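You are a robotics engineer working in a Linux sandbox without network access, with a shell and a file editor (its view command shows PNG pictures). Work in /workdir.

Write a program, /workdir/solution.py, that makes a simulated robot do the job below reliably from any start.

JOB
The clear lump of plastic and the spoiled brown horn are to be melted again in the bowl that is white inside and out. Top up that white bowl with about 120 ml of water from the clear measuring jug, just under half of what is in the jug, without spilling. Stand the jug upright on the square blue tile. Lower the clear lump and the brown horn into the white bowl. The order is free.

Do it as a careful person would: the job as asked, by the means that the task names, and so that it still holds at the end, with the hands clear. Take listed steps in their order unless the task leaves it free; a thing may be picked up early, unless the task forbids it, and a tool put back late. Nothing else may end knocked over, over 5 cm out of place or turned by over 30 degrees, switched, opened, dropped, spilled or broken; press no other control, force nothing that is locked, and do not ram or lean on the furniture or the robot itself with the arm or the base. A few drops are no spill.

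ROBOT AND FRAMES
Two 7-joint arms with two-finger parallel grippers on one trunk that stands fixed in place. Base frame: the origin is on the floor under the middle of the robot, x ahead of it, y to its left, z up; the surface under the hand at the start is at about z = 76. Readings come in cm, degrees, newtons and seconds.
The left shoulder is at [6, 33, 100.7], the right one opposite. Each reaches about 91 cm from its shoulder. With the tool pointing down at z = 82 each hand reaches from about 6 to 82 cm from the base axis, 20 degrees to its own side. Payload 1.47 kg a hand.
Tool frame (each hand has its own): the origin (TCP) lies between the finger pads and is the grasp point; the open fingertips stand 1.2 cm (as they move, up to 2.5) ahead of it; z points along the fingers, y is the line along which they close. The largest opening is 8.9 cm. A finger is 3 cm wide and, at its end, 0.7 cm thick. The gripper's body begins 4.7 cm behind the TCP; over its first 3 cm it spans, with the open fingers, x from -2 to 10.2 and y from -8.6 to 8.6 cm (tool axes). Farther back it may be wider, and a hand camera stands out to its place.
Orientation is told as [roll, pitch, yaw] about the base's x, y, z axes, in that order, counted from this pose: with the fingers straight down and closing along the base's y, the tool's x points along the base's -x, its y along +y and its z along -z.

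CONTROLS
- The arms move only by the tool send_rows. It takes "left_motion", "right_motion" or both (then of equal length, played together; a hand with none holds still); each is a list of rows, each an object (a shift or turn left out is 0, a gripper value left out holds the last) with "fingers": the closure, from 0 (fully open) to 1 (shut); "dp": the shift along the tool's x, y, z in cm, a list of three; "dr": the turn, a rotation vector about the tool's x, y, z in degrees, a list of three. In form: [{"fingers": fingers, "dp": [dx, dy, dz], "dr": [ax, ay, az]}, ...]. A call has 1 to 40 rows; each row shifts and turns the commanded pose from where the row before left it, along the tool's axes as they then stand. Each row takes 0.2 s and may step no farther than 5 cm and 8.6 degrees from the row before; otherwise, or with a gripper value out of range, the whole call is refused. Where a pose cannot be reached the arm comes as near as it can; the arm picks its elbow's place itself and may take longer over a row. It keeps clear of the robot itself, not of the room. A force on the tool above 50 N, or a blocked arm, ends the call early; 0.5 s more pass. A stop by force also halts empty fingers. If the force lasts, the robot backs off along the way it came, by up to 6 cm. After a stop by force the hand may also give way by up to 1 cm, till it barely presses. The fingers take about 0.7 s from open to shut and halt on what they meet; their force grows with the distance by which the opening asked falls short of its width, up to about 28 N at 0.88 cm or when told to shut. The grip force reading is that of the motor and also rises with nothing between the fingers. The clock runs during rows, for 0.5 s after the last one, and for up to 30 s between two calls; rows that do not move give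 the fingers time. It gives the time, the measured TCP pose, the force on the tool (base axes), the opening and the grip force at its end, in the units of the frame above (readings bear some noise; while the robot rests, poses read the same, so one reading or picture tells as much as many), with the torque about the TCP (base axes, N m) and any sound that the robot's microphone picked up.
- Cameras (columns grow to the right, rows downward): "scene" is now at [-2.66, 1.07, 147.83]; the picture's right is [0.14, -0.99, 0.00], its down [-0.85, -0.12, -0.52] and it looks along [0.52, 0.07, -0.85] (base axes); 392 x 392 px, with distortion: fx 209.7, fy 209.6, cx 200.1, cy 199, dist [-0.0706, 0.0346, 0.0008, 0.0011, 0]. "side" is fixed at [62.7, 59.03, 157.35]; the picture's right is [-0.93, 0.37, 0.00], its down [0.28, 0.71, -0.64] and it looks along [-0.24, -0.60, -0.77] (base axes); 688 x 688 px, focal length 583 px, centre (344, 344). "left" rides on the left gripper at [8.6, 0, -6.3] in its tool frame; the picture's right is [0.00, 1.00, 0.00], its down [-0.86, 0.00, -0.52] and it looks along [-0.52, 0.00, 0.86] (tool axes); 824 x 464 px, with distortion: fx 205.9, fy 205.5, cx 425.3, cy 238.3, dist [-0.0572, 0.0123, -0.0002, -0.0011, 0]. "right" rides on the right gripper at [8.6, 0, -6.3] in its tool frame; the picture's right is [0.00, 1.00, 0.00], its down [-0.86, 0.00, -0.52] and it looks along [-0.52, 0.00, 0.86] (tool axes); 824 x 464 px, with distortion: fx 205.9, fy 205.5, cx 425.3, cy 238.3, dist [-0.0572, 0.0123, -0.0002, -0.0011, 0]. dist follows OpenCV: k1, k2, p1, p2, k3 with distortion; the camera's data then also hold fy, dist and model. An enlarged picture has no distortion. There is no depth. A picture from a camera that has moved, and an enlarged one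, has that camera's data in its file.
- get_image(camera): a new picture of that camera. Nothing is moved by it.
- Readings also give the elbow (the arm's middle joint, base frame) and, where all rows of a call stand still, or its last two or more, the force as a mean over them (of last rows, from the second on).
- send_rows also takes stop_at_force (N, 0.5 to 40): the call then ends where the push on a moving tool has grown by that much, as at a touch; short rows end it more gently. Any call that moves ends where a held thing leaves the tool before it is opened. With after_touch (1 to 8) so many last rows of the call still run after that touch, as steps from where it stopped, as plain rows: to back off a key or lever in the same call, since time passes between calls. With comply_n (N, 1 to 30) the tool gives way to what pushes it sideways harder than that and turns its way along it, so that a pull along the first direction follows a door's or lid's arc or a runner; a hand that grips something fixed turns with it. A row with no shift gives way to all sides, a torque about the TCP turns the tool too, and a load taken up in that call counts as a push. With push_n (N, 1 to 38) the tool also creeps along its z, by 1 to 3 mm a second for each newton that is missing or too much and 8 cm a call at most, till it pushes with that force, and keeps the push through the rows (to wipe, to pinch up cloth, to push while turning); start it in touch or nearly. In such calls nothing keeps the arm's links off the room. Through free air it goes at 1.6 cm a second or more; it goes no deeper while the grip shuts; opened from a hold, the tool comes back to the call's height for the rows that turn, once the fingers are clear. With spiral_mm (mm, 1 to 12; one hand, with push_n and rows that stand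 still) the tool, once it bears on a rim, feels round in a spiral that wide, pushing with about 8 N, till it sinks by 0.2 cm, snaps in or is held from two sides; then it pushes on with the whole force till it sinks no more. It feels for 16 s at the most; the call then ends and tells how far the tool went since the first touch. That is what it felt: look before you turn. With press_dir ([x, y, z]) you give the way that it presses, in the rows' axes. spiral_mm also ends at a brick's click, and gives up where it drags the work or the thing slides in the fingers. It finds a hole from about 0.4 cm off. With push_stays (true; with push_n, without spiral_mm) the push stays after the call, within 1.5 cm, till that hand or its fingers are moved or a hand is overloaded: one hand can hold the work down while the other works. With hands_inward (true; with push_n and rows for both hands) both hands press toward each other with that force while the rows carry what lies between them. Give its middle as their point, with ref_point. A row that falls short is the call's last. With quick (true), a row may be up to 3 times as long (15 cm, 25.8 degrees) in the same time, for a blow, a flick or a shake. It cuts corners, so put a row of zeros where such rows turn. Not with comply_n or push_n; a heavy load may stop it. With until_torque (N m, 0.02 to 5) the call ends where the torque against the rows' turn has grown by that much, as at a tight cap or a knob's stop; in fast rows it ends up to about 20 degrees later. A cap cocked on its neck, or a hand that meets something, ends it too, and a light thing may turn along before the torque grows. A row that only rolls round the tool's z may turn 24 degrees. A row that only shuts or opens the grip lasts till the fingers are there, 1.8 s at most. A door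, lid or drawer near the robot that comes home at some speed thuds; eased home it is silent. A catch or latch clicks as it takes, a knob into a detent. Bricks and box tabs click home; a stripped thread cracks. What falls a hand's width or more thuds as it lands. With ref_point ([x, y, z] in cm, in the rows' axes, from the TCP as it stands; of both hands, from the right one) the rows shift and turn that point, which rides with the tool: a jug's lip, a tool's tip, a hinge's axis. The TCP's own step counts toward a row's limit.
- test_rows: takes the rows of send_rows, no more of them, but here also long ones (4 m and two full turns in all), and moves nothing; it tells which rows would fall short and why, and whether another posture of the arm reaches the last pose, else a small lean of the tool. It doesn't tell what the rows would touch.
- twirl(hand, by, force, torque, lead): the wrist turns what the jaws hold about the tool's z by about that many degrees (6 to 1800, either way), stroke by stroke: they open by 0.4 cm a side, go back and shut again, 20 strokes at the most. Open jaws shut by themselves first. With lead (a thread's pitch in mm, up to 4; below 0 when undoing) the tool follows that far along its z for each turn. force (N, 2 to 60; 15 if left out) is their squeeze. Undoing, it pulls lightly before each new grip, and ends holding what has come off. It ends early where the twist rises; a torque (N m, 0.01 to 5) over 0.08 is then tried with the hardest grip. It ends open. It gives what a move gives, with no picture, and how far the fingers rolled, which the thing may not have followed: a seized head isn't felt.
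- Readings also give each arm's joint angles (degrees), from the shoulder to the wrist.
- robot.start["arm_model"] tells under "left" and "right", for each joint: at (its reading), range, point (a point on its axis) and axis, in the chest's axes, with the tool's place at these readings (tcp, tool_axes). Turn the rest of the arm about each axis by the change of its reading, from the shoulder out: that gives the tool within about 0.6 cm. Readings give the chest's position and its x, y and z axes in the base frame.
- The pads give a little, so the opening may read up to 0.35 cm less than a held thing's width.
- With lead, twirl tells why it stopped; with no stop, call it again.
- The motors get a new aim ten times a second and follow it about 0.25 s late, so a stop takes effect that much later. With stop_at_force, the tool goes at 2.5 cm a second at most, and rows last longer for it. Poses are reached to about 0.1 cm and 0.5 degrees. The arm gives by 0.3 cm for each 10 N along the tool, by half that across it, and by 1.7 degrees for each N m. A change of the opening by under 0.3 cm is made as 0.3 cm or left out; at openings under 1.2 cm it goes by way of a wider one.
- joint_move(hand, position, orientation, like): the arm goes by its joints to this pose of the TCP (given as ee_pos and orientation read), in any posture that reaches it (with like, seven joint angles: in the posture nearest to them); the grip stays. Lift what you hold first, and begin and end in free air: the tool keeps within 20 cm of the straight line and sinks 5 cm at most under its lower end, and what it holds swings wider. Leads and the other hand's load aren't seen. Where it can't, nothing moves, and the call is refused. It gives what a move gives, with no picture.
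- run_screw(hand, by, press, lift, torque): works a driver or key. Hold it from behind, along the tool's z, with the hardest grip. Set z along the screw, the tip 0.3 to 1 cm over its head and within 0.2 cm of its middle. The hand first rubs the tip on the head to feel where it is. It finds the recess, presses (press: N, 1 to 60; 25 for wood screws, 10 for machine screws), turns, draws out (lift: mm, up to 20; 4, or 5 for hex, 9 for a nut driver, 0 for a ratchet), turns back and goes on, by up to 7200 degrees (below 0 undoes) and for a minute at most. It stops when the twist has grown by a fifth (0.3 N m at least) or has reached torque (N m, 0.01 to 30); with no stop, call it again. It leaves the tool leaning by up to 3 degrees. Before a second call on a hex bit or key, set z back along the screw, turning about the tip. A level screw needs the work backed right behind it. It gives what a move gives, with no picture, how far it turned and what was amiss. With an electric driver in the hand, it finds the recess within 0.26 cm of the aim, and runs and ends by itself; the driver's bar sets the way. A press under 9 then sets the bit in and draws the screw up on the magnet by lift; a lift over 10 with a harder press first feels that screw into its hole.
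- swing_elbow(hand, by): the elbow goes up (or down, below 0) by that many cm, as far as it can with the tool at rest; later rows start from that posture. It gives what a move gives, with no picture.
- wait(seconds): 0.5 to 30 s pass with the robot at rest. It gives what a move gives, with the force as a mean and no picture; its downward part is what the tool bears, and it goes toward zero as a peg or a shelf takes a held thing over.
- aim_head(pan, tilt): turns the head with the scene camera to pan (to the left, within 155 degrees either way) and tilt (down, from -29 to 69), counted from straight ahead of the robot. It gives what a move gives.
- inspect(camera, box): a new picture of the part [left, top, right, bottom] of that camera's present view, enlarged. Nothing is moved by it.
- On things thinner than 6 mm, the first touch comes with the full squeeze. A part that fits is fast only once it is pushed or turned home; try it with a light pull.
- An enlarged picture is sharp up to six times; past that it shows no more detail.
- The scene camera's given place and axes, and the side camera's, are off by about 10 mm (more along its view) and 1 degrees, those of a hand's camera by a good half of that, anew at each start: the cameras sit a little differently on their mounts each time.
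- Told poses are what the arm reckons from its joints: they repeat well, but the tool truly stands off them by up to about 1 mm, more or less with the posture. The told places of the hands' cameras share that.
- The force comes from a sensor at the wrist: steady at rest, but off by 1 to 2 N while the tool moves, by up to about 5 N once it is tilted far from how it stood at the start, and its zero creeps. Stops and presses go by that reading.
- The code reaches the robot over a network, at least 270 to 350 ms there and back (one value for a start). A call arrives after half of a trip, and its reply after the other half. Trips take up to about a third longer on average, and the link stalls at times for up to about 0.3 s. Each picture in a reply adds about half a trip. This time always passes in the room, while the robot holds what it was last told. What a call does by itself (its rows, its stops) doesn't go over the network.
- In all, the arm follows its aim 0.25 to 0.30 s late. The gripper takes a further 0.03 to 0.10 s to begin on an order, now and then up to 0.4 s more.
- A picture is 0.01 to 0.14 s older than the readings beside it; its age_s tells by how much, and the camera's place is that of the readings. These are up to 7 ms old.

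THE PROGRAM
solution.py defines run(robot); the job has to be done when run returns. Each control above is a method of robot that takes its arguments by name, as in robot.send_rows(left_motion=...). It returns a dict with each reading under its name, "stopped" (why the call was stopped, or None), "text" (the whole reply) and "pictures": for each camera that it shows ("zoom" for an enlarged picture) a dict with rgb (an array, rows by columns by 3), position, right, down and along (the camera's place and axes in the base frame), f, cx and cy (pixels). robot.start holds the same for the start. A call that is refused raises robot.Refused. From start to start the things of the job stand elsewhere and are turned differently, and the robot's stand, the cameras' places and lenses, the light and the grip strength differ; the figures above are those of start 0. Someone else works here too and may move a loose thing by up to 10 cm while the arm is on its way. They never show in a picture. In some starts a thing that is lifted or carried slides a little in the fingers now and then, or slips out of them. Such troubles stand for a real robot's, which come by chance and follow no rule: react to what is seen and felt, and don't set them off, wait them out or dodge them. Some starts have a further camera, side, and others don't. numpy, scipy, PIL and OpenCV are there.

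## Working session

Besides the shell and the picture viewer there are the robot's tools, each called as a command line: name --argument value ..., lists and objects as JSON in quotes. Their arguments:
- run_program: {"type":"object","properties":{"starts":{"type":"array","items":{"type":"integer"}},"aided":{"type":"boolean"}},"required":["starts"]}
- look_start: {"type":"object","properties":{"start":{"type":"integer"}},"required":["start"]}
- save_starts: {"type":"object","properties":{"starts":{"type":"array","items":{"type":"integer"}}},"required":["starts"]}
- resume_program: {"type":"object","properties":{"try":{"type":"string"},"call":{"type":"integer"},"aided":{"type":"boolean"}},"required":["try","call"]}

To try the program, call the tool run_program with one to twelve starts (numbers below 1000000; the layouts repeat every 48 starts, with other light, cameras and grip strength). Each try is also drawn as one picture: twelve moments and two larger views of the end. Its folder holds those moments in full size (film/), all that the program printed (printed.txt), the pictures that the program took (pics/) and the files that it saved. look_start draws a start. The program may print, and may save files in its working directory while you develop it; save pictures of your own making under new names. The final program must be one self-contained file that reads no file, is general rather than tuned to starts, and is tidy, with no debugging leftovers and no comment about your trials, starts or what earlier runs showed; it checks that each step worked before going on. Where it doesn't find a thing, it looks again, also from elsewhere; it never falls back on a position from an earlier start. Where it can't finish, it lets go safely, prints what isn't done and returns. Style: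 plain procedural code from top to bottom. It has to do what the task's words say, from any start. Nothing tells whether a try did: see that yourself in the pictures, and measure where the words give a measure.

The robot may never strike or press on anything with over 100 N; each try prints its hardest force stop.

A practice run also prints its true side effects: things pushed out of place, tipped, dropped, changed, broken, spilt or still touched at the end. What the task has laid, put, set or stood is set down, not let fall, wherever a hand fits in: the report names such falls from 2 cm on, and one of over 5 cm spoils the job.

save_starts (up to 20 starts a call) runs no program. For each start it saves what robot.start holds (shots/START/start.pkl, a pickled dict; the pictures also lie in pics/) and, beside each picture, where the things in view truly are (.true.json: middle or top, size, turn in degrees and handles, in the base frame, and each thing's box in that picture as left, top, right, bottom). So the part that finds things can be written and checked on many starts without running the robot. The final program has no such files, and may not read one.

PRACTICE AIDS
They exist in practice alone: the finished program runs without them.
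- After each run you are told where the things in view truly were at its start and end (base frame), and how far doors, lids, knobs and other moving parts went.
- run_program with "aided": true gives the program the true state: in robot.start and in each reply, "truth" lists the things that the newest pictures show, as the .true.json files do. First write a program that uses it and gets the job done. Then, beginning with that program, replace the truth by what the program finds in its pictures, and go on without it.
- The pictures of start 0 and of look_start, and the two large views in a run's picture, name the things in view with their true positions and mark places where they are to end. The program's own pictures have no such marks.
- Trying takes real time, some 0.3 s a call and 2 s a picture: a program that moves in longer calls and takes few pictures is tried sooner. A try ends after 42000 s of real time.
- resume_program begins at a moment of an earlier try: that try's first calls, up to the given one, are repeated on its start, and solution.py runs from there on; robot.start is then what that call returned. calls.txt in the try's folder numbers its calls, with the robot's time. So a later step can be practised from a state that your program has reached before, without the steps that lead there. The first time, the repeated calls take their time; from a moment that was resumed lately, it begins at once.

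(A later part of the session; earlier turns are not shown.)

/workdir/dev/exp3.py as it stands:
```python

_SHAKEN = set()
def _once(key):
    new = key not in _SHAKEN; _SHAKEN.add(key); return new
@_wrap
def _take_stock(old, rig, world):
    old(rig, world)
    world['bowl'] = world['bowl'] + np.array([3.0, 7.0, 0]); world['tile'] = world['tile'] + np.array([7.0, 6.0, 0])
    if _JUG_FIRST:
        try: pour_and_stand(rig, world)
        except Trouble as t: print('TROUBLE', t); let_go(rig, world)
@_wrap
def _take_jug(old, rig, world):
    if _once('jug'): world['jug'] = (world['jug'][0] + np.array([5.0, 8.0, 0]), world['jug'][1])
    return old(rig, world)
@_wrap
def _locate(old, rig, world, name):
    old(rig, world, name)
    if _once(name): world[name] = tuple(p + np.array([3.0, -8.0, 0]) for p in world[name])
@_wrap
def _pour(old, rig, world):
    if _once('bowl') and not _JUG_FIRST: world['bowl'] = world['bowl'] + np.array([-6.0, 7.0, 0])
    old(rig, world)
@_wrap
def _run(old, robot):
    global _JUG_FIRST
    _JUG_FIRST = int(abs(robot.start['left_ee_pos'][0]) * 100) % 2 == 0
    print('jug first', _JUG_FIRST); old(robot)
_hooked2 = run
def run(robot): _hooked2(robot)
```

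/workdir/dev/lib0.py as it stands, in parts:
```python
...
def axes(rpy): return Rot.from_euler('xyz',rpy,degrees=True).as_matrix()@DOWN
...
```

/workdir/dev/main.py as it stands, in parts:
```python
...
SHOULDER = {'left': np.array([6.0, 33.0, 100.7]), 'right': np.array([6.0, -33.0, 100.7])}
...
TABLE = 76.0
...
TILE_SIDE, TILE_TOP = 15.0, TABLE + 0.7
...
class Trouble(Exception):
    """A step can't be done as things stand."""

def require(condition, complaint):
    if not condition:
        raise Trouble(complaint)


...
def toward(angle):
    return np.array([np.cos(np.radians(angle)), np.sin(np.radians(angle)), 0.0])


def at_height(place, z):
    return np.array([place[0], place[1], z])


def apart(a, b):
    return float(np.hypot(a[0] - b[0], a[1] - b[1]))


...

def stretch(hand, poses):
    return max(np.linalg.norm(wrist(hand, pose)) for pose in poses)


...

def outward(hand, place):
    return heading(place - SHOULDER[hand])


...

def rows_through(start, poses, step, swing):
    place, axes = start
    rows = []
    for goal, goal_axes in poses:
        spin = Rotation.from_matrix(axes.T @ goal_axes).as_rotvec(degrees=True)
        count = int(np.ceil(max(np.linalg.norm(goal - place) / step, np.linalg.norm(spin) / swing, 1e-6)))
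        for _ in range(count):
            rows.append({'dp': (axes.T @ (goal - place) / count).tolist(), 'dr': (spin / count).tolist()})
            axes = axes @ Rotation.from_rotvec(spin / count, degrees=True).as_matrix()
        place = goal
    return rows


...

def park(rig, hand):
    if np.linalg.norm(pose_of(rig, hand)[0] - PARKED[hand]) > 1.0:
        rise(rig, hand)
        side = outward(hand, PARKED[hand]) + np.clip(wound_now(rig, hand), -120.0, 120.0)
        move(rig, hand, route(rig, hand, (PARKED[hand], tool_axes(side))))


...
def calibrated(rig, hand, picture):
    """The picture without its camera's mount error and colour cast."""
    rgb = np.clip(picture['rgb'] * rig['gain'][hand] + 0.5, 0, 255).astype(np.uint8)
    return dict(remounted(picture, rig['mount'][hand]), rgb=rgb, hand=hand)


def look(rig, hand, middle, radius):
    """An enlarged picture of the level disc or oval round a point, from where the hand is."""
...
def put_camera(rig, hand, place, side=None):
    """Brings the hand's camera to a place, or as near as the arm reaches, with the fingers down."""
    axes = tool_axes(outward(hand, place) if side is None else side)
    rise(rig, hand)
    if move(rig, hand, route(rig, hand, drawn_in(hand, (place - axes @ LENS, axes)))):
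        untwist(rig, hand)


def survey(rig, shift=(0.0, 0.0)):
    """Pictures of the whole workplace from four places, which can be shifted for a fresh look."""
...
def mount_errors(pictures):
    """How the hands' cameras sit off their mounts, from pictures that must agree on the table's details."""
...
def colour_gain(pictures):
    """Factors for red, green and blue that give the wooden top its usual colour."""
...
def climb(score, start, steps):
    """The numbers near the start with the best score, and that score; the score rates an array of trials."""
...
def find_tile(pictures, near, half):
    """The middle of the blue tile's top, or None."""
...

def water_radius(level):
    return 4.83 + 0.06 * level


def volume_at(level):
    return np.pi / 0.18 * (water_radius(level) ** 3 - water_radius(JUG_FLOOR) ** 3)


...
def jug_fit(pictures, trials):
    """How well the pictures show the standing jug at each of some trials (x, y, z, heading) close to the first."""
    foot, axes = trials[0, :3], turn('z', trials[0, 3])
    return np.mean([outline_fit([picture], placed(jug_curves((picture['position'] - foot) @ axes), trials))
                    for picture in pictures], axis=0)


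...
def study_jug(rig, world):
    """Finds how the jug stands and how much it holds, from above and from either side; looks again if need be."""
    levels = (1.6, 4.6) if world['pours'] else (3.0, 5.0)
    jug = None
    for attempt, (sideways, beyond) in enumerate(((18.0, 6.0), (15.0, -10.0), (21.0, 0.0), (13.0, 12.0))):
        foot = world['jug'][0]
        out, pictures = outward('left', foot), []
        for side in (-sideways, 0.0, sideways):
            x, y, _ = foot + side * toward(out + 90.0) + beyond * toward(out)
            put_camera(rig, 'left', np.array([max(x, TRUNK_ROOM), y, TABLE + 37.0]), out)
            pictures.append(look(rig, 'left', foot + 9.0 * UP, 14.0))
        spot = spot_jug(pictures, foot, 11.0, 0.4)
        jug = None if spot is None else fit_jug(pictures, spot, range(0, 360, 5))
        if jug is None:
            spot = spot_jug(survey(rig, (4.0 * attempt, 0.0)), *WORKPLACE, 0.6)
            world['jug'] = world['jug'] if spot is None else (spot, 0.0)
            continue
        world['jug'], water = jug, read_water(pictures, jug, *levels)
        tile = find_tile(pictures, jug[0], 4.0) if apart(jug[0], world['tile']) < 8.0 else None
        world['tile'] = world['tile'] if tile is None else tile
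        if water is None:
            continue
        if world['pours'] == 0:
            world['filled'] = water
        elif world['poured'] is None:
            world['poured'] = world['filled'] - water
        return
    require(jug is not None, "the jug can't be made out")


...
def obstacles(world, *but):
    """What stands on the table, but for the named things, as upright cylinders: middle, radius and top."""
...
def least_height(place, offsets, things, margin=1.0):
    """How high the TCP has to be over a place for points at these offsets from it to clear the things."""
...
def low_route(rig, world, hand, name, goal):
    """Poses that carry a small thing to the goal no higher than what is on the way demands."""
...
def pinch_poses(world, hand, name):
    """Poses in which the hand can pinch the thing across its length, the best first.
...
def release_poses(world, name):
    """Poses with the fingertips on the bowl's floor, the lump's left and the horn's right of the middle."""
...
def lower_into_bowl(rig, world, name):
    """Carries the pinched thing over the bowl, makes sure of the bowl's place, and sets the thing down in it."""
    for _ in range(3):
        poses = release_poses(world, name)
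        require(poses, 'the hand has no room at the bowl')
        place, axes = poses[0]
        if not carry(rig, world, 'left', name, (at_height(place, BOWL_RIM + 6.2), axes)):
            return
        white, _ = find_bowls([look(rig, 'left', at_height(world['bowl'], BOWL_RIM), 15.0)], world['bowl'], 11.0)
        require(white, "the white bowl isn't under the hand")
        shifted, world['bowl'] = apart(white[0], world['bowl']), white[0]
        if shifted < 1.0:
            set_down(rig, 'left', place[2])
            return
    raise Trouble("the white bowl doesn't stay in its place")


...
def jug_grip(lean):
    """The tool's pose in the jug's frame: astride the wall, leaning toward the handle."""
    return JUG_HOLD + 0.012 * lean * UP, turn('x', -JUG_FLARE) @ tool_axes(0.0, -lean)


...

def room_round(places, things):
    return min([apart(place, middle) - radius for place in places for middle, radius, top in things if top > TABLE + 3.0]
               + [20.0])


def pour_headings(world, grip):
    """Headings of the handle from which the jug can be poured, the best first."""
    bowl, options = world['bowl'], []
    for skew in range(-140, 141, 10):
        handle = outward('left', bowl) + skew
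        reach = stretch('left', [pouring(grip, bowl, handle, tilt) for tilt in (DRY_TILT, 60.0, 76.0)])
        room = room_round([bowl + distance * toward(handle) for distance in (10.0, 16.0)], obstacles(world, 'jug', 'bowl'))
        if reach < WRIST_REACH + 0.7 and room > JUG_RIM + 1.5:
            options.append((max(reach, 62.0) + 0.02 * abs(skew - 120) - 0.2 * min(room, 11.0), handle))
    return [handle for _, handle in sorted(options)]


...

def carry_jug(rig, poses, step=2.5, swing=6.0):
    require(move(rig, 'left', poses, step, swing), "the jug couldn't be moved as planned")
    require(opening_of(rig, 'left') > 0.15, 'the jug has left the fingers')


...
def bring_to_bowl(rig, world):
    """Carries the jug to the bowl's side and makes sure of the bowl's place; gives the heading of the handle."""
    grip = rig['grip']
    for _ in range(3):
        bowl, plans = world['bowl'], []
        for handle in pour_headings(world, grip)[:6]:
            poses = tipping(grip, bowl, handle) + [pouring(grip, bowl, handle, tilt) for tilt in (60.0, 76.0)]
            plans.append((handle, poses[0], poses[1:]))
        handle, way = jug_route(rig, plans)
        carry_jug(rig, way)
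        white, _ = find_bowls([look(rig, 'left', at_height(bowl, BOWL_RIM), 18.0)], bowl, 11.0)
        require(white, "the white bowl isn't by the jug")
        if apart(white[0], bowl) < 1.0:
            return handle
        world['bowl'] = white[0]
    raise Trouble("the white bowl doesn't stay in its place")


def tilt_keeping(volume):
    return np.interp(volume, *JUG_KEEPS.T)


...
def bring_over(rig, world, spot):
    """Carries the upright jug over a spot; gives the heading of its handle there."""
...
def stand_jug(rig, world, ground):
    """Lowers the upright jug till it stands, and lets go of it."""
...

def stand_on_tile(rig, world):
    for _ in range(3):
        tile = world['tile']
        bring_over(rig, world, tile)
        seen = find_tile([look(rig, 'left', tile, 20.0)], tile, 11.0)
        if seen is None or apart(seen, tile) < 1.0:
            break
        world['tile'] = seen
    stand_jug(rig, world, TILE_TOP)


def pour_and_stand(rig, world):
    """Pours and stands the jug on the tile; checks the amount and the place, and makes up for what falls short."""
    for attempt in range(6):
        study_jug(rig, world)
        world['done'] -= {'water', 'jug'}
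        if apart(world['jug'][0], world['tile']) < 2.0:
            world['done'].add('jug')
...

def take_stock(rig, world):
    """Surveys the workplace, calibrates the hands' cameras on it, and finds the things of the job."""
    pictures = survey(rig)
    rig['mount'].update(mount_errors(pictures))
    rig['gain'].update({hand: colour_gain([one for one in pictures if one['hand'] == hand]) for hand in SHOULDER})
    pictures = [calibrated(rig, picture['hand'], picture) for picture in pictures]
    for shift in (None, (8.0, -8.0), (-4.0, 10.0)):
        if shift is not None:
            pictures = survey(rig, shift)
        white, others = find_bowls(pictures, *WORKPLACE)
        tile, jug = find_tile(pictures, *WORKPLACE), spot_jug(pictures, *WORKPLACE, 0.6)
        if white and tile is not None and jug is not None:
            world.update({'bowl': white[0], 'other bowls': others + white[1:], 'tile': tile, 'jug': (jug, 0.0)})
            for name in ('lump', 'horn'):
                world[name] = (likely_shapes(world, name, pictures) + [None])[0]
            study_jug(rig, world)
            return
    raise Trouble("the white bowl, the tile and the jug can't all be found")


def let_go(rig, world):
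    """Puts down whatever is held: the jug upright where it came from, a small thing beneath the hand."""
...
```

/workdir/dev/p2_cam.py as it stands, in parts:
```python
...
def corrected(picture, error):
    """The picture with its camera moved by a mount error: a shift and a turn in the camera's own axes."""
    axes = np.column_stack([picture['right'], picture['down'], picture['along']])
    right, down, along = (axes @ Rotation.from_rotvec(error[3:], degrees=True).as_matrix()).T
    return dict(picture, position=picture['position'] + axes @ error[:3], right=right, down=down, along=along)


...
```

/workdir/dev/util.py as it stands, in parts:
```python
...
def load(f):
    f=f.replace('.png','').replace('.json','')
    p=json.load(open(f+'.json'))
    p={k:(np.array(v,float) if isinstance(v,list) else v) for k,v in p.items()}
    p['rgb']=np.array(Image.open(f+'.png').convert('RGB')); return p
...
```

```bash
cd /workdir && cp dev/main.py dev/main_v18.py && python3 - <<'EOF'
p='dev/main.py'; s=open(p).read()
def rep(a,b):
    global s
    assert s.count(a)==1,(s.count(a),a)
    s=s.replace(a,b)
rep('''def require(condition, complaint):
    if not condition:
        raise Trouble(complaint)
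''','''class Lost(Trouble):
    """The white bowl or the tile is no longer near where it was seen."""


def require(condition, complaint, kind=Trouble):
    if not condition:
        raise kind(complaint)
''')
rep('''require(white, "the white bowl isn't under the hand")''','''require(white, "the white bowl isn't under the hand", Lost)''')
rep('''require(white, "the white bowl isn't by the jug")''','''require(white, "the white bowl isn't by the jug", Lost)''')
rep('''find_tile(pictures, jug[0], 4.0) if apart''','''find_tile(pictures, jug[0], 11.0) if apart''')
rep('''def stand_on_tile(rig, world):
    for _ in range(3):
        tile = world['tile']
        bring_over(rig, world, tile)
        seen = find_tile([look(rig, 'left', tile, 20.0)], tile, 11.0)
        if seen is None or apart(seen, tile) < 1.0:
            break
        world['tile'] = seen
    stand_jug(rig, world, TILE_TOP)
''','''def stand_on_tile(rig, world):
    """Stands the jug on the tile's middle; where the jug hides the tile from the left hand, the right hand looks."""
    for _ in range(3):
        tile = world['tile']
        bring_over(rig, world, tile)
        seen = find_tile([look(rig, 'left', tile, 20.0)], tile, 11.0)
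        if seen is None:
            put_camera(rig, 'right', at_height(tile + 28.0 * toward(-90.0), TABLE + 36.0))
            seen = find_tile([look(rig, 'right', tile, 24.0)], tile, 12.0)
            park(rig, 'right')
        require(seen is not None, "the tile isn't under the jug", Lost)
        if apart(seen, tile) < 1.0:
            stand_jug(rig, world, TILE_TOP)
            return
        world['tile'] = seen
    raise Trouble("the tile doesn't stay in its place")
''')
rep('''def take_stock(rig, world):
    """Surveys the workplace, calibrates the hands' cameras on it, and finds the things of the job."""
    pictures = survey(rig)
    rig['mount'].update(mount_errors(pictures))
    rig['gain'].update({hand: colour_gain([one for one in pictures if one['hand'] == hand]) for hand in SHOULDER})
    pictures = [calibrated(rig, picture['hand'], picture) for picture in pictures]
    for shift''','''def calibrate(rig):
    """Calibrates the hands' cameras on a first survey; gives its pictures, corrected."""
    pictures = survey(rig)
    rig['mount'].update(mount_errors(pictures))
    rig['gain'].update({hand: colour_gain([one for one in pictures if one['hand'] == hand]) for hand in SHOULDER})
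    return [calibrated(rig, picture['hand'], picture) for picture in pictures]


def take_stock(rig, world, pictures):
    """Finds the things of the job in a survey; surveys again from other places if one is missing."""
    for shift''')
rep('''        take_stock(rig, world)
''','''        take_stock(rig, world, calibrate(rig))
''')
rep('''                let_go(rig, world)
                park(rig, 'right')
''','''                let_go(rig, world)
                park(rig, 'right')
                if isinstance(trouble, Lost):
                    take_stock(rig, world, survey(rig))
''')
open(p,'w').write(s)
for f in ('dev/dbg2.py','dev/exp3.py'):
    t=open(f).read()
    t=t.replace('def _take_stock(old, rig, world):\n    old(rig, world)','def _take_stock(old, rig, world, pictures):\n    old(rig, world, pictures)')
    open(f,'w').write(t)
EOF
cat > dev/exp5.py <<'EOF'

_SHAKEN = set()
def _once(key):
    new = key not in _SHAKEN; _SHAKEN.add(key); return new
@_wrap
def _stand_on_tile(old, rig, world):
    if _once('tile'):
        world['tile'] = world['tile'] + _SHIFT
    old(rig, world)
@_wrap
def _run(old, robot):
    global _SHIFT
    k = int(abs(robot.start['left_ee_pos'][0]) * 100) % 4
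    _SHIFT = np.array([(7.0, 6.0, 0), (-6.0, 7.0, 0), (7.0, 6.0, 0), (2.0, 24.0, 0)][k])
    print('shift', _SHIFT); old(robot)
_hooked2 = run
def run(robot): _hooked2(robot)
EOF
python3 - <<'EOF'
import pickle
for s in range(36):
    st=pickle.load(open(f'/workdir/shots/{s}/start.pkl','rb'))
    print(s,int(abs(st['left_ee_pos'][0])*100)%4,end=' | ')
EOF
cat dev/build.sh
```

```text
0 2 | 1 0 | 2 2 | 3 0 | 4 3 | 5 0 | 6 2 | 7 1 | 8 3 | 9 2 | 10 0 | 11 0 | 12 1 | 13 1 | 14 2 | 15 0 | 16 2 | 17 2 | 18 2 | 19 2 | 20 0 | 21 2 | 22 2 | 23 2 | 24 3 | 25 1 | 26 2 | 27 0 | 28 0 | 29 3 | 30 3 | 31 3 | 32 1 | 33 0 | 34 3 | 35 1 | cd /workdir/dev && cat main.py dbg2.py > ../solution.py
```

```bash
cd /workdir && sh dev/build.sh && cat dev/exp5.py >> solution.py && python3 -c "import ast;ast.parse(open('solution.py').read())"
```

```text
(no output)
```

run_program --starts '[17,7,8]' --aided true

```text
start 17: the program ran to its end; ended at 237 s after 102 calls; force stops 0; side effects: none; picture: runs/020_start17/film.png
truly, at the start (base frame, cm): measuring jug middle [33.1, 22.8, 83.2], turned -98.0 degrees; white bowl middle [71.1, 17.2, 79.3], turned 91.0 degrees; ceramic tile top [40.0, -23.0, 76.7], turned -95.0 degrees; plastic lump middle [41.5, 5.0, 76.5]; painted horn middle [51.6, -28.1, 79.2], turned 37.0 degrees; ceramic tile middle [40.0, -23.0, 76.3], turned -90.0 degrees
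truly, at the end (base frame, cm): measuring jug middle [41.2, -22.3, 83.9], turned 29.0 degrees; white bowl middle [71.1, 17.2, 79.3], turned 91.0 degrees; ceramic tile top [40.0, -23.0, 76.7], turned -95.0 degrees; plastic lump middle [72.0, 20.3, 78.2]; painted horn middle [68.6, 15.3, 80.0], turned 41.0 degrees; checked tea towel middle [65.3, 48.3, 77.1], its own corners [[53.9, 56.7, 76.3], [53.7, 55.7, 76.9], [53.1, 55.1, 77.5], [55.0, 57.0, 77.8]], 26% lying open; slotted spoon middle [68.8, 63.5, 77.2], turned 5.0 degrees; probe thermometer middle [54.0, -57.0, 76.8], turned -90.0 degrees; heat gun switch middle [61.5, -60.0, 82.2], slid to 0.0 (shut 0.0, open 1.0); spoon middle [61.5, 70.5, 76.9], turned -9.0 degrees
truly, parts that move: thermometer button slides from 0 (shut) to 2 (open) mm: -0 at the start, -0 to -0 on the way, -0 at the end; heat gun switch slides from 0 (shut) to 10 (open) mm: 0 at the start, 0 to 0 on the way, 0 at the end; kettle switch turns from 0 (shut) to 14 (open) degrees: 0 at the start, 0 to 0 on the way, 0 at the end
shift [7. 6. 0.]
jug: err 0.1 -1.00 filled 254.37 gone 0.00 off tile 47.72 pics 3
pinch lump l True at [41.5,5.0] err 0.0 z 78.64 lean 0 w 0.68
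  touch set_down 0.64 w 0.40
pinch horn l True at [51.9,-28.3] err 0.4 z 79.46 lean 22 w 3.11
  touch set_down 1.77 w 3.11
jug: err 0.1 -0.80 filled 254.37 gone 0.00 off tile 47.72 pics 3
  pour 0.2:2.51 67.6:3.15 69.2:3.35 0.3:3.36 ml 119.85
tile check 9.14 0.2
  touch stand_jug 1.84 w 0.59
jug: err 0.1 0.00 filled 254.37 gone 116.60 off tile 0.22 pics 3
Done, with about 120 ml poured.
calls 102 pics 30

start 7: the program ran to its end; ended at 240 s after 111 calls; force stops 0; side effects: none; picture: runs/020_start7/film.png
truly, at the start (base frame, cm): measuring jug middle [30.5, 27.0, 83.2], turned 71.0 degrees; white bowl middle [62.4, 9.5, 79.3], turned -114.0 degrees; ceramic tile top [35.0, -33.0, 76.7], turned -95.0 degrees; plastic lump middle [36.5, -5.0, 76.5]; painted horn middle [29.6, -20.0, 79.2], turned -67.0 degrees; ceramic tile middle [35.0, -33.0, 76.3], turned -90.0 degrees; green bowl middle [60.7, -12.0, 79.3], turned -90.0 degrees
truly, at the end (base frame, cm): measuring jug middle [36.4, -32.5, 83.9], turned 18.0 degrees; white bowl middle [62.4, 9.5, 79.3], turned -114.0 degrees; ceramic tile top [35.0, -33.0, 76.7], turned -95.0 degrees; plastic lump middle [62.9, 12.5, 78.1]; painted horn middle [61.5, 7.5, 80.0], turned 25.0 degrees; checked tea towel middle [60.3, 38.3, 77.1], its own corners [[48.9, 46.7, 76.3], [48.6, 45.7, 76.9], [48.1, 45.1, 77.5], [50.0, 47.0, 77.8]], 26% lying open; slotted spoon middle [63.8, 53.5, 77.2], turned 5.0 degrees; spoon middle [56.5, 60.5, 76.9], turned -9.0 degrees; thermometer button middle [49.0, -58.4, 77.6], slid to -0.0 (shut 0.0, open 0.2); probe thermometer middle [49.0, -67.0, 76.8], turned -90.0 degrees; heat gun switch middle [56.5, -70.0, 82.2], slid to 0.0 (shut 0.0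, open 1.0); ceramic tile middle [35.0, -33.0, 76.3], turned -90.0 degrees; pellet jar lid middle [82.0, 33.5, 84.2], turned -90.0 degrees; weighing cup middle [78.5, 44.0, 78.5], turned -90.0 degrees; heat gun middle [56.5, -71.2, 78.9], turned 90.0 degrees
truly, parts that move: thermometer button slides from 0 (shut) to 2 (open) mm: -0 at the start, -0 to -0 on the way, -0 at the end; heat gun switch slides from 0 (shut) to 10 (open) mm: 0 at the start, 0 to 0 on the way, 0 at the end; kitchen scale tare button slides from 0 (shut) to 2 (open) mm: -0 at the start, -0 to -0 on the way, -0 at the end
shift [-6.  7.  0.]
jug: err 0.2 1.10 filled 251.16 gone 0.00 off tile 58.75 pics 3
pinch lump l True at [36.5,-5.0] err 0.0 z 78.64 lean 0 w 0.72
  touch set_down 0.69 w 0.40
pinch horn l True at [29.3,-20.2] err 0.4 z 79.14 lean 0 w 3.20
  touch set_down 1.02 w 3.20
jug: err 0.2 1.10 filled 251.16 gone 0.00 off tile 58.75 pics 3
  pour 0.5:2.53 67.8:3.01 70.1:3.26 70.9:3.35 71.2:3.38 0.1:3.37 ml 118.44
tile check False -
tile check 9.18 0.1
  touch stand_jug 2.41 w 0.58
jug: err 0.0 -0.80 filled 251.16 gone 116.48 off tile 0.16 pics 3
Done, with about 118 ml poured.
calls 111 pics 33

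start 8: the program ran to its end; ended at 346 s after 153 calls; force stops 0; side effects: none; picture: runs/020_start8/film.png
truly, at the start (base frame, cm): measuring jug middle [28.0, 28.4, 83.2], turned 11.0 degrees; white bowl middle [54.0, 25.8, 79.3], turned 38.0 degrees; ceramic tile top [35.0, -23.0, 76.7], turned -95.0 degrees; plastic lump middle [36.5, 5.0, 76.5]; painted horn middle [27.4, 5.8, 79.2], turned 81.0 degrees; green bowl middle [60.7, -2.0, 79.3], turned -90.0 degrees; ceramic tile middle [35.0, -23.0, 76.3], turned -90.0 degrees
truly, at the end (base frame, cm): measuring jug middle [35.7, -21.7, 83.9], turned 67.0 degrees; white bowl middle [54.0, 25.8, 79.3], turned 38.0 degrees; ceramic tile top [35.0, -23.0, 76.7], turned -95.0 degrees; plastic lump middle [54.0, 29.0, 78.1]; painted horn middle [53.6, 23.5, 80.0], turned 48.0 degrees; checked tea towel middle [60.3, 48.3, 77.1], its own corners [[48.9, 56.7, 76.3], [48.7, 55.7, 76.9], [48.1, 55.1, 77.5], [50.0, 57.0, 77.8]], 26% lying open; heat gun switch middle [56.5, -60.0, 82.2], slid to 0.0 (shut 0.0, open 1.0); thermometer button middle [49.0, -48.4, 77.6], slid to -0.0 (shut 0.0, open 0.2); probe thermometer middle [49.0, -57.0, 76.8], turned -90.0 degrees; slotted spoon middle [63.8, 63.5, 77.2], turned 5.0 degrees; heat gun middle [56.5, -61.2, 78.9], turned 90.0 degrees; pellet jar lid middle [82.0, 43.5, 84.2], turned -90.0 degrees; spoon middle [56.5, 70.5, 76.9], turned -9.0 degrees
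truly, parts that move: thermometer button slides from 0 (shut) to 2 (open) mm: -0 at the start, -0 to -0 on the way, -0 at the end; heat gun switch slides from 0 (shut) to 10 (open) mm: 0 at the start, 0 to 0 on the way, 0 at the end
shift [ 2. 24.  0.]
jug: err 0.2 0.90 filled 247.96 gone 0.00 off tile 51.77 pics 3
pinch lump l True at [36.5,5.0] err 0.0 z 78.70 lean 0 w 0.68
  touch set_down 0.78 w 0.36
pinch horn l True at [27.8,5.9] err 0.4 z 79.11 lean 0 w 3.20
  touch set_down 0.83 w 3.20
jug: err 0.2 0.60 filled 249.56 gone 0.00 off tile 51.82 pics 3
  pour 0.7:2.74 68.4:3.47 69.0:3.54 69.0:3.57 0.4:3.61 ml 122.67
tile check False -
tile check False -
Leaving the jug for now: the tile isn't under the jug.
  touch stand_jug 1.08 w 0.60
jug: err 0.1 0.60 filled 249.56 gone 116.43 off tile 51.84 pics 3
jug: err 0.1 0.40 filled 249.56 gone 108.69 off tile 51.80 pics 3
  touch stand_jug 0.92 w 0.60
jug: err 0.1 0.10 filled 249.56 gone 116.43 off tile 0.11 pics 3
Done, with about 123 ml poured.
calls 153 pics 44
```

```bash
cd /workdir && python3 - <<'EOF'
import ast,re,collections
s=open('dev/main.py').read(); t=ast.parse(s)
names=collections.Counter(n.id for n in ast.walk(t) if isinstance(n,ast.Name) and isinstance(n.ctx,ast.Load))
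for n in t.body:
    if isinstance(n,(ast.FunctionDef,ast.ClassDef)) and not names[n.name]: print('unused def',n.name)
    if isinstance(n,ast.Assign):
        for x in ast.walk(n.targets[0]):
            if isinstance(x,ast.Name) and not names[x.id]: print('unused const',x.id)
for f in ast.walk(t):
    if isinstance(f,ast.FunctionDef):
        loads={n.id for n in ast.walk(f) if isinstance(n,ast.Name) and isinstance(n.ctx,ast.Load)}
        st={n.id for n in ast.walk(f) if isinstance(n,ast.Name) and isinstance(n.ctx,ast.Store)}|{a.arg for a in f.args.args}
        u=st-loads-{'_'}
        if u: print(f.name,u)
for i,l in enumerate(s.split('\n'),1):
    if len(l)>120: print(i,len(l),l.strip()[:150])
print([f.name for f in t.body if isinstance(f,ast.FunctionDef) and not ast.get_docstring(f)])
EOF
```

```text
unused def run
40 122 JUG_KEEPS = np.array([(52.0, 76.5), (97.0, 72.5), (137.0, 69.5), (178.0, 66.5), (240.0, 62.5), (275.0, 60.5)])  # ml, tilt
573 130 glossy = view['seen'] & (light > 0.2) & (light < 0.8) & (red > -0.15) & (red < 0.5) & (yellow < np.minimum(red - 0.07, -0.08))
727 122 best, fit = climb(lambda trials: jug_fit(fine, trials), turned[jug_fit(fine, turned).argmax()], (0.1, 0.1, lift, 1.0))
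784 125 things = [('jug', foot + along * toward(handle), radius, top) for along, radius in ((0.0, 6.0), (-5.0, 2.2), (8.0, 2.3))]
790 123 things += [(name, middle + part * (end - middle), radius, top) for part in (0.0, 0.5, -0.5 * (name == 'lump'))]
833 125 curve = [(place + bend * np.sin(np.pi * k / (len(line) - 1)) * across, axes) for k, (place, axes) in enumerate(line)]
834 126 heights = [max(least_height(place, np.vstack([points @ axes.T, load]), things), TABLE + 6.0) for place, axes in curve]
837 122 cost = (heights.sum() + 0.6 * abs(bend) + 10.0 * sum(least_height(place, load, shunned) > 0.0 for place, _ in way)
882 122 """Takes hold of the thing, after a last look unless it is known to have settled; tells whether the fingers got it."""
949 131 spot = max(spots, key=lambda place: min(apart(place, middle) - radius - 0.6 * (top - TABLE) for middle, radius, top in things))
1025 121 return min([apart(place, middle) - radius for place in places for middle, radius, top in things if top > TABLE + 3.0]
1035 123 room = room_round([bowl + distance * toward(handle) for distance in (10.0, 16.0)], obstacles(world, 'jug', 'bowl'))
['require', 'wrap', 'heading', 'toward', 'at_height', 'apart', 'ring', 'stretch', 'outward', 'pose_of', 'opening_of', 'rows_through', 'reachable', 'shift_height', 'park', 'rest', 'water_radius', 'volume_at', 'is_pinched', 'room_round', 'carry_jug', 'tilt_keeping', 'run']
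```

View /workdir/runs/020_start7/film.png

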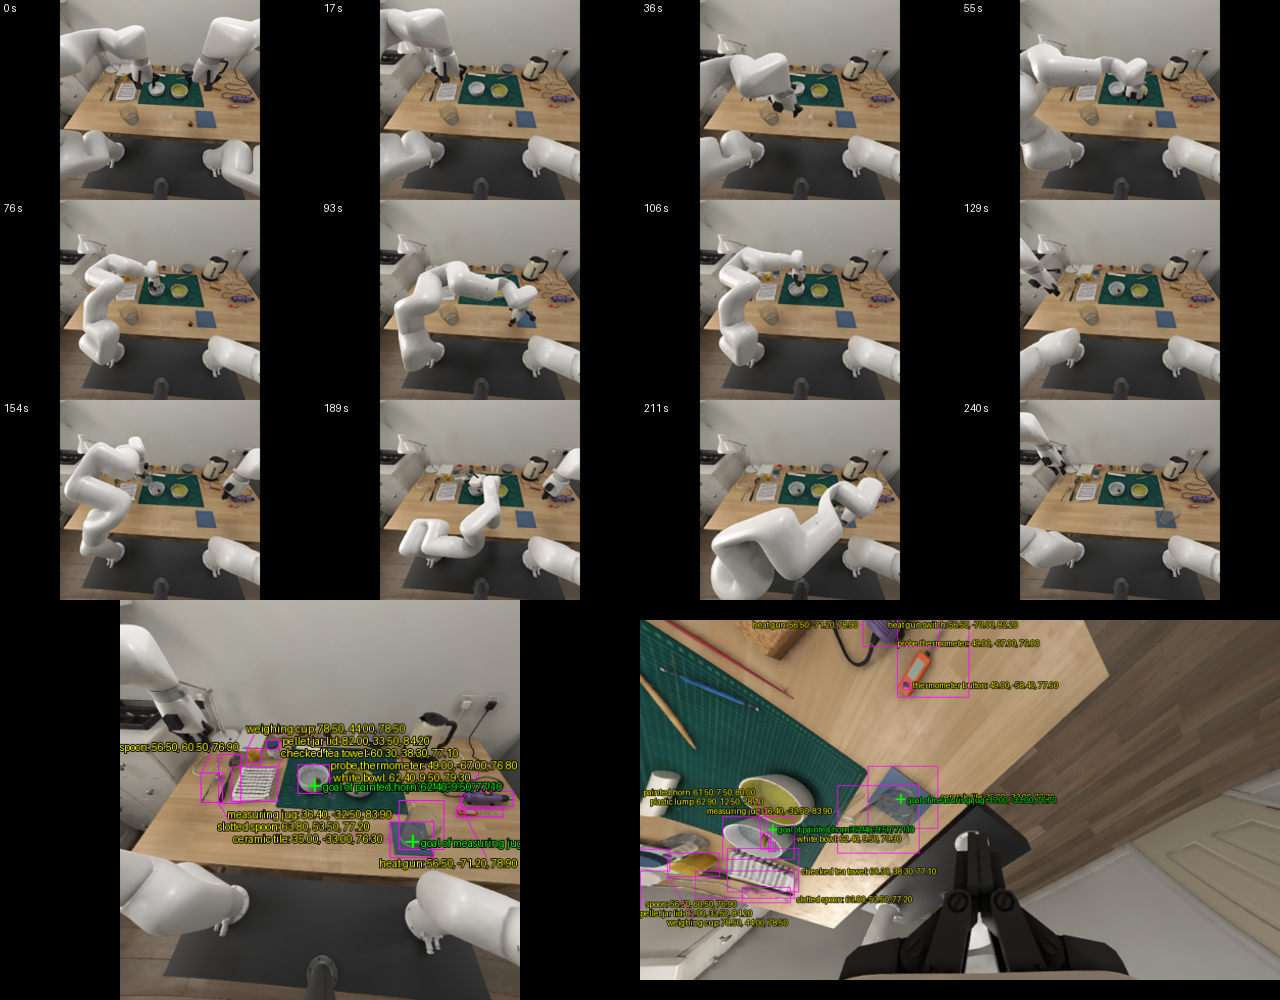

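```bash
cd /workdir && cp dev/main.py dev/main_v20.py && python3 - <<'EOF'
p='dev/main.py'; s=open(p).read()
def rep(a,b):
    global s
    assert s.count(a)==1,(s.count(a),a)
    s=s.replace(a,b)
rep('''JUG_KEEPS = np.array([(52.0, 76.5), (97.0, 72.5), (137.0, 69.5), (178.0, 66.5), (240.0, 62.5), (275.0, 60.5)])  # ml, tilt
''','''JUG_KEEPS = np.array([(52.0, 76.5), (97.0, 72.5), (137.0, 69.5),
                      (178.0, 66.5), (240.0, 62.5), (275.0, 60.5)])     # what stays in the jug at a tilt
''')
rep('''    glossy = view['seen'] & (light > 0.2) & (light < 0.8) & (red > -0.15) & (red < 0.5) & (yellow < np.minimum(red - 0.07, -0.08))
''','''    greyish = (red > -0.15) & (red < 0.5) & (yellow < np.minimum(red - 0.07, -0.08))
    glossy = view['seen'] & (light > 0.2) & (light < 0.8) & greyish
''')
rep('''    best, fit = climb(lambda trials: jug_fit(fine, trials), turned[jug_fit(fine, turned).argmax()], (0.1, 0.1, lift, 1.0))
''','''    best = turned[jug_fit(fine, turned).argmax()]
    best, fit = climb(lambda trials: jug_fit(fine, trials), best, (0.1, 0.1, lift, 1.0))
''')
rep('''    things = [('jug', foot + along * toward(handle), radius, top) for along, radius in ((0.0, 6.0), (-5.0, 2.2), (8.0, 2.3))]
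''','''    things = [('jug', foot + along * toward(handle), radius, top)
              for along, radius in ((0.0, 6.0), (-5.0, 2.2), (8.0, 2.3))]
''')
rep('''            things += [(name, middle + part * (end - middle), radius, top) for part in (0.0, 0.5, -0.5 * (name == 'lump'))]
''','''            parts = (0.0, 0.5, -0.5) if name == 'lump' else (0.0, 0.5)
            things += [(name, middle + part * (end - middle), radius, top) for part in parts]
''')
rep('''        curve = [(place + bend * np.sin(np.pi * k / (len(line) - 1)) * across, axes) for k, (place, axes) in enumerate(line)]
        heights = [max(least_height(place, np.vstack([points @ axes.T, load]), things), TABLE + 6.0) for place, axes in curve]
        heights = ndimage.maximum_filter1d(heights, 3)
''','''        bulges = bend * np.sin(np.linspace(0.0, np.pi, len(line)))
        curve = [(place + bulge * across, axes) for bulge, (place, axes) in zip(bulges, line)]
        heights = [least_height(place, np.vstack([points @ axes.T, load]), things) for place, axes in curve]
        heights = ndimage.maximum_filter1d(np.maximum(heights, TABLE + 6.0), 3)
''')
rep('''        cost = (heights.sum() + 0.6 * abs(bend) + 10.0 * sum(least_height(place, load, shunned) > 0.0 for place, _ in way)
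''','''        cost = (heights.sum() + 0.6 * abs(bend)
                + 10.0 * sum(least_height(place, load, shunned) > 0.0 for place, _ in way)
''')
rep('''"""Takes hold of the thing, after a last look unless it is known to have settled; tells whether the fingers got it."""''',
    '''"""Takes hold of the thing, after a last look unless it has settled; tells whether the fingers got it."""''')
rep('''    spot = max(spots, key=lambda place: min(apart(place, middle) - radius - 0.6 * (top - TABLE) for middle, radius, top in things))
''','''    spot = max(spots, key=lambda place: min(apart(place, middle) - radius - 0.6 * (top - TABLE)
                                            for middle, radius, top in things))
''')
rep('''def room_round(places, things):
    return min([apart(place, middle) - radius for place in places for middle, radius, top in things if top > TABLE + 3.0]
               + [20.0])
''','''def room_round(places, things):
    """How far the places are from the nearest of the things that aren't flat, up to 20 cm."""
    gaps = [apart(place, middle) - radius for place in places for middle, radius, top in things if top > TABLE + 3.0]
    return min(gaps + [20.0])
''')
rep('''        room = room_round([bowl + distance * toward(handle) for distance in (10.0, 16.0)], obstacles(world, 'jug', 'bowl'))
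''','''        room = room_round([bowl + distance * toward(handle) for distance in (10.0, 16.0)], things)
''')
rep('''    bowl, options = world['bowl'], []
    for skew in range(-140, 141, 10):
        handle = outward('left', bowl) + skew''','''    bowl, things, options = world['bowl'], obstacles(world, 'jug', 'bowl'), []
    for skew in range(-140, 141, 10):
        handle = outward('left', bowl) + skew''')
rep('''def stretch(hand, poses):
''','''def stretch(hand, poses):
    """How far the wrist gets from the shoulder in the poses."""
''')
rep('''def outward(hand, place):
''','''def outward(hand, place):
    """The heading from the hand's shoulder to a place."""
''')
rep('''def rows_through(start, poses, step, swing):
''','''def rows_through(start, poses, step, swing):
    """Rows that lead from the start through the poses, none longer than the step and the swing."""
''')
rep('''def park(rig, hand):
''','''def park(rig, hand):
    """Takes the hand up and out to its own side of the table."""
''')
rep('''def water_radius(level):
''','''def water_radius(level):
    """The jug's inner radius at a height over its foot."""
''')
rep('''def volume_at(level):
''','''def volume_at(level):
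    """What the jug holds when filled to a height over its foot."""
''')
rep('''def carry_jug(rig, poses, step=2.5, swing=6.0):
''','''def carry_jug(rig, poses, step=2.5, swing=6.0):
    """Moves the held jug through poses of the tool, and makes sure that it is still in the fingers."""
''')
rep('''def tilt_keeping(volume):
''','''def tilt_keeping(volume):
    """The tilt at which the jug keeps this volume and no more."""
''')
rep('''def run(robot):
''','''def run(robot):
    """Does the steps in turn; one that can't be done yet is tried again after the others."""
''')
open(p,'w').write(s)
EOF
awk 'length>120{print FILENAME": "FNR}' dev/main.py; python3 - <<'EOF'
import importlib.util, numpy as np, pickle
def load(n):
    sp=importlib.util.spec_from_file_location(n,f'/workdir/dev/{n}.py'); m=importlib.util.module_from_spec(sp); sp.loader.exec_module(m); return m
a,b=load('main_v20'),load('main')
st=pickle.load(open('/workdir/shots/0/start.pkl','rb'))
A=np.array
w={'done':set(),'bowl':A([62.,9,76.3]),'other bowls':[A([60.,-12,76.3])],'tile':A([35.,-33,76.7]),'jug':(A([30.,27,76]),71.),'horn':(A([29.,-20,77]),A([31.,-22,77])),'lump':(A([36.,-5,76.6]),A([40.,-5,76.6])),'pours':0}
rig={'reading':st}
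for name in('lump','horn'):
    g=a.release_poses(w,name)[0]
    ra,rb=a.low_route(rig,w,'left',name,g),b.low_route(rig,w,'left',name,g)
    print(max(abs(p[0]-q[0]).max() for p,q in zip(ra,rb)), len(a.pinch_poses(w,'left',name)),len(b.pinch_poses(w,'left',name)))
print(a.pour_headings(w,a.jug_grip(0.))==b.pour_headings(w,b.jug_grip(0.)))
EOF
cp dev/main.py solution.py; grep -n -i "truth\|side'\|open(\|start [0-9]\|trial" solution.py | grep -v "trials" | head
```

```text
5.329070518200751e-15 10 10
7.105427357601002e-15 232 232
True
463:    """Curves of a thing's own frame, put at each trial's x, y, z and heading."""
731:    best = max(([*foot, handle] for handle in handles), key=lambda trial: jug_fit(rough, np.array([trial]))[0])
```

```bash
cd /workdir && sed -i 's/\btrials\b/guesses/g; s/\btrial\b/guess/g' dev/main.py && awk 'length>120{print FILENAME": "FNR": "$0}' dev/main.py; grep -n "guess" dev/main.py
```

```text
462:def placed(curves, guesses):
463:    """Curves of a thing's own frame, put at each guess's x, y, z and heading."""
464:    axes = turn('z', guesses[..., 3])
465:    return [guesses[..., None, :3] + curve @ np.swapaxes(axes, -1, -2) for curve in curves]
469:    """The numbers near the start with the best score, and that score; the score rates an array of guesses."""
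507:        middle, _ = climb(lambda guesses: score(fine, guesses), place, (0.3, 0.3, 0.0))
521:    middle, fit = climb(lambda guesses: outline_fit(fine, [guesses[:, None] + rim]), start, (0.1, 0.1, 0.0))
547:    guesses = np.array([(*place, angle) for place in grid(start, 4.5, 0.5).reshape(-1, 3) for angle in range(0, 90, 3)])
549:    best = guesses[outline_fit(rough, placed(sides, guesses)).argmax()]
638:            guesses = [world[name]] if world[name] else []
640:            guesses = likely_shapes(world, name, survey(rig, shift))
641:        for shape in guesses[:3]:
713:def jug_fit(pictures, guesses):
714:    """How well the pictures show the standing jug at each of some guesses (x, y, z, heading) close to the first."""
715:    foot, axes = guesses[0, :3], turn('z', guesses[0, 3])
716:    return np.mean([outline_fit([picture], placed(jug_curves((picture['position'] - foot) @ axes), guesses))
731:    best = max(([*foot, handle] for handle in handles), key=lambda guess: jug_fit(rough, np.array([guess]))[0])
733:    best, _ = climb(lambda guesses: jug_fit(rough, guesses), best, (0.2, 0.2, lift, 2.5))
736:    best, fit = climb(lambda guesses: jug_fit(fine, guesses), best, (0.1, 0.1, lift, 1.0))
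745:            foot = climb(lambda guesses: jug_fit([picture], guesses), [*jug[0], jug[1]], (0.05, 0.05, 0.05, 0.0))[0][:3]
```

```bash
cd /workdir && cp dev/main.py solution.py && python3 -c "import ast;ast.parse(open('solution.py').read())" && md5sum solution.py && cat dev/data.py dev/off.py dev/ends.py
```

```text
159d0afefa30811d0b548dd2fc5ed886  solution.py
import sys,json,glob,os,pickle
import numpy as np, cv2
from PIL import Image
def loadpic(f):
    f=f.replace('.png','').replace('.json','')
    p=json.load(open(f+'.json'))
    p={k:(np.array(v,float) if isinstance(v,list) else v) for k,v in p.items()}
    p['rgb']=np.array(Image.open(f+'.png').convert('RGB')); p['file']=f; return p
def entries(run):
    log=json.load(open(run+'/log.json'))
    Z=sorted(glob.glob(run+'/pics/*zoom.png'),key=lambda f:int(os.path.basename(f).split('_')[0]))
    N=sorted([f for f in glob.glob(run+'/pics/*.png') if 'zoom' not in f and '/000_' not in f],key=lambda f:int(os.path.basename(f).split('_')[0]))
    for e in log:
        e['file']=(N if e['tag'].startswith('N:') else Z).pop(0); e['run']=run
    return log
def runs(*pre):
    return [r for p in pre for r in sorted(glob.glob(f'/workdir/runs/{p}*'))]
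def save(im,f='/tmp/a.png'): Image.fromarray(np.clip(im,0,255).astype(np.uint8)).save(f)
def sheet(ims,cols,f='/tmp/a.png',w=None):
    ims=[np.dstack([i]*3) if i.ndim==2 else i for i in ims]
    if w: ims=[cv2.resize(np.clip(i,0,255).astype(np.uint8),(w,int(i.shape[0]*w/i.shape[1])),interpolation=cv2.INTER_AREA) for i in ims]
    H=max(i.shape[0] for i in ims); W=max(i.shape[1] for i in ims)
    M=np.zeros((H*((len(ims)+cols-1)//cols),W*cols,3))
    for k,i in enumerate(ims): M[k//cols*H:k//cols*H+i.shape[0],k%cols*W:k%cols*W+i.shape[1]]=i
    save(M,f)
def source(*parts):
    g={}
    exec(compile(''.join(open(f'/workdir/dev/{p}.py').read() for p in parts),'src','exec'),g); return g
def setup(*parts):
    g=source('p1_base','dbg','p2_cam',*parts)
    M=json.load(open('/workdir/dev/mounts.json')) 
    def pic(e):
        m=M[e['run']][e['hand']] if e['run'] in M else e['mount']
        return g['corrected'](loadpic(e['file']),np.array(m))
    def T(e,name):
        t=e['truth'].get(name)
        if t is None: return None
        c=np.array(t['centre'],float)
        if name=='measuring jug': return g['at_height'](c-1.55*g['toward'](t['yaw']),c[2]-7.25),t['yaw']
        return c
    g['pic']=pic; g['T']=T
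    return g
def chart(x,ys,title='',lo=0,hi=1,w=300,h=170):
    im=np.full((h,w,3),255,np.uint8); cols=[(200,0,0),(0,150,0),(0,0,220),(200,120,0),(150,0,150),(0,150,150)]
    for k,y in enumerate(ys):
        p=np.column_stack([(x-x[0])/(x[-1]-x[0])*(w-1),(hi-y)/(hi-lo)*(h-1)]).astype(np.int32)
        last=k==len(ys)-1
        cv2.polylines(im,[p],False,(0,0,0) if last else cols[k%6],2 if last else 1,cv2.LINE_AA)
    for t in range(int(np.ceil(x[0])),int(x[-1])+1):
        u=int((t-x[0])/(x[-1]-x[0])*(w-1)); cv2.line(im,(u,h-8),(u,h),(0,0,0))
    cv2.putText(im,title,(3,12),0,.4,(0,0,0)); cv2.rectangle(im,(0,0),(w-1,h-1),(128,128,128)); return im
from data import *
import importlib, main as M
from main import *
def pic(e):
    p=loadpic(e['file']); rig={'gain':{e['hand']:np.array(e['gain'])},'mount':{e['hand']:np.array(e['mount'])}}
    return calibrated(rig,e['hand'],p)
def T(e,name):
    t=e['truth'].get(name)
    if t is None: return None
    c=np.array(t['centre'],float)
    if name=='measuring jug': return at_height(c-1.55*toward(t['yaw']),c[2]-7.25),t['yaw']
    return c
from data import *
ims=[]
for r in runs(*sys.argv[1:]):
    E=entries(r); P=[e for e in E if e['tag']=='bowl_level']; S=[e for e in E if e['tag']=='seen_in_bowl']
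    for e in (S[-1],P[-1]):
        im=np.array(Image.open(e['file']).convert('RGB')); s=400/max(im.shape[:2]); im=cv2.resize(im,None,fx=s,fy=s,interpolation=cv2.INTER_AREA); cv2.putText(im,r[-11:],(3,14),0,.5,(255,0,0),1); ims.append(im)
sheet(ims,4)
```

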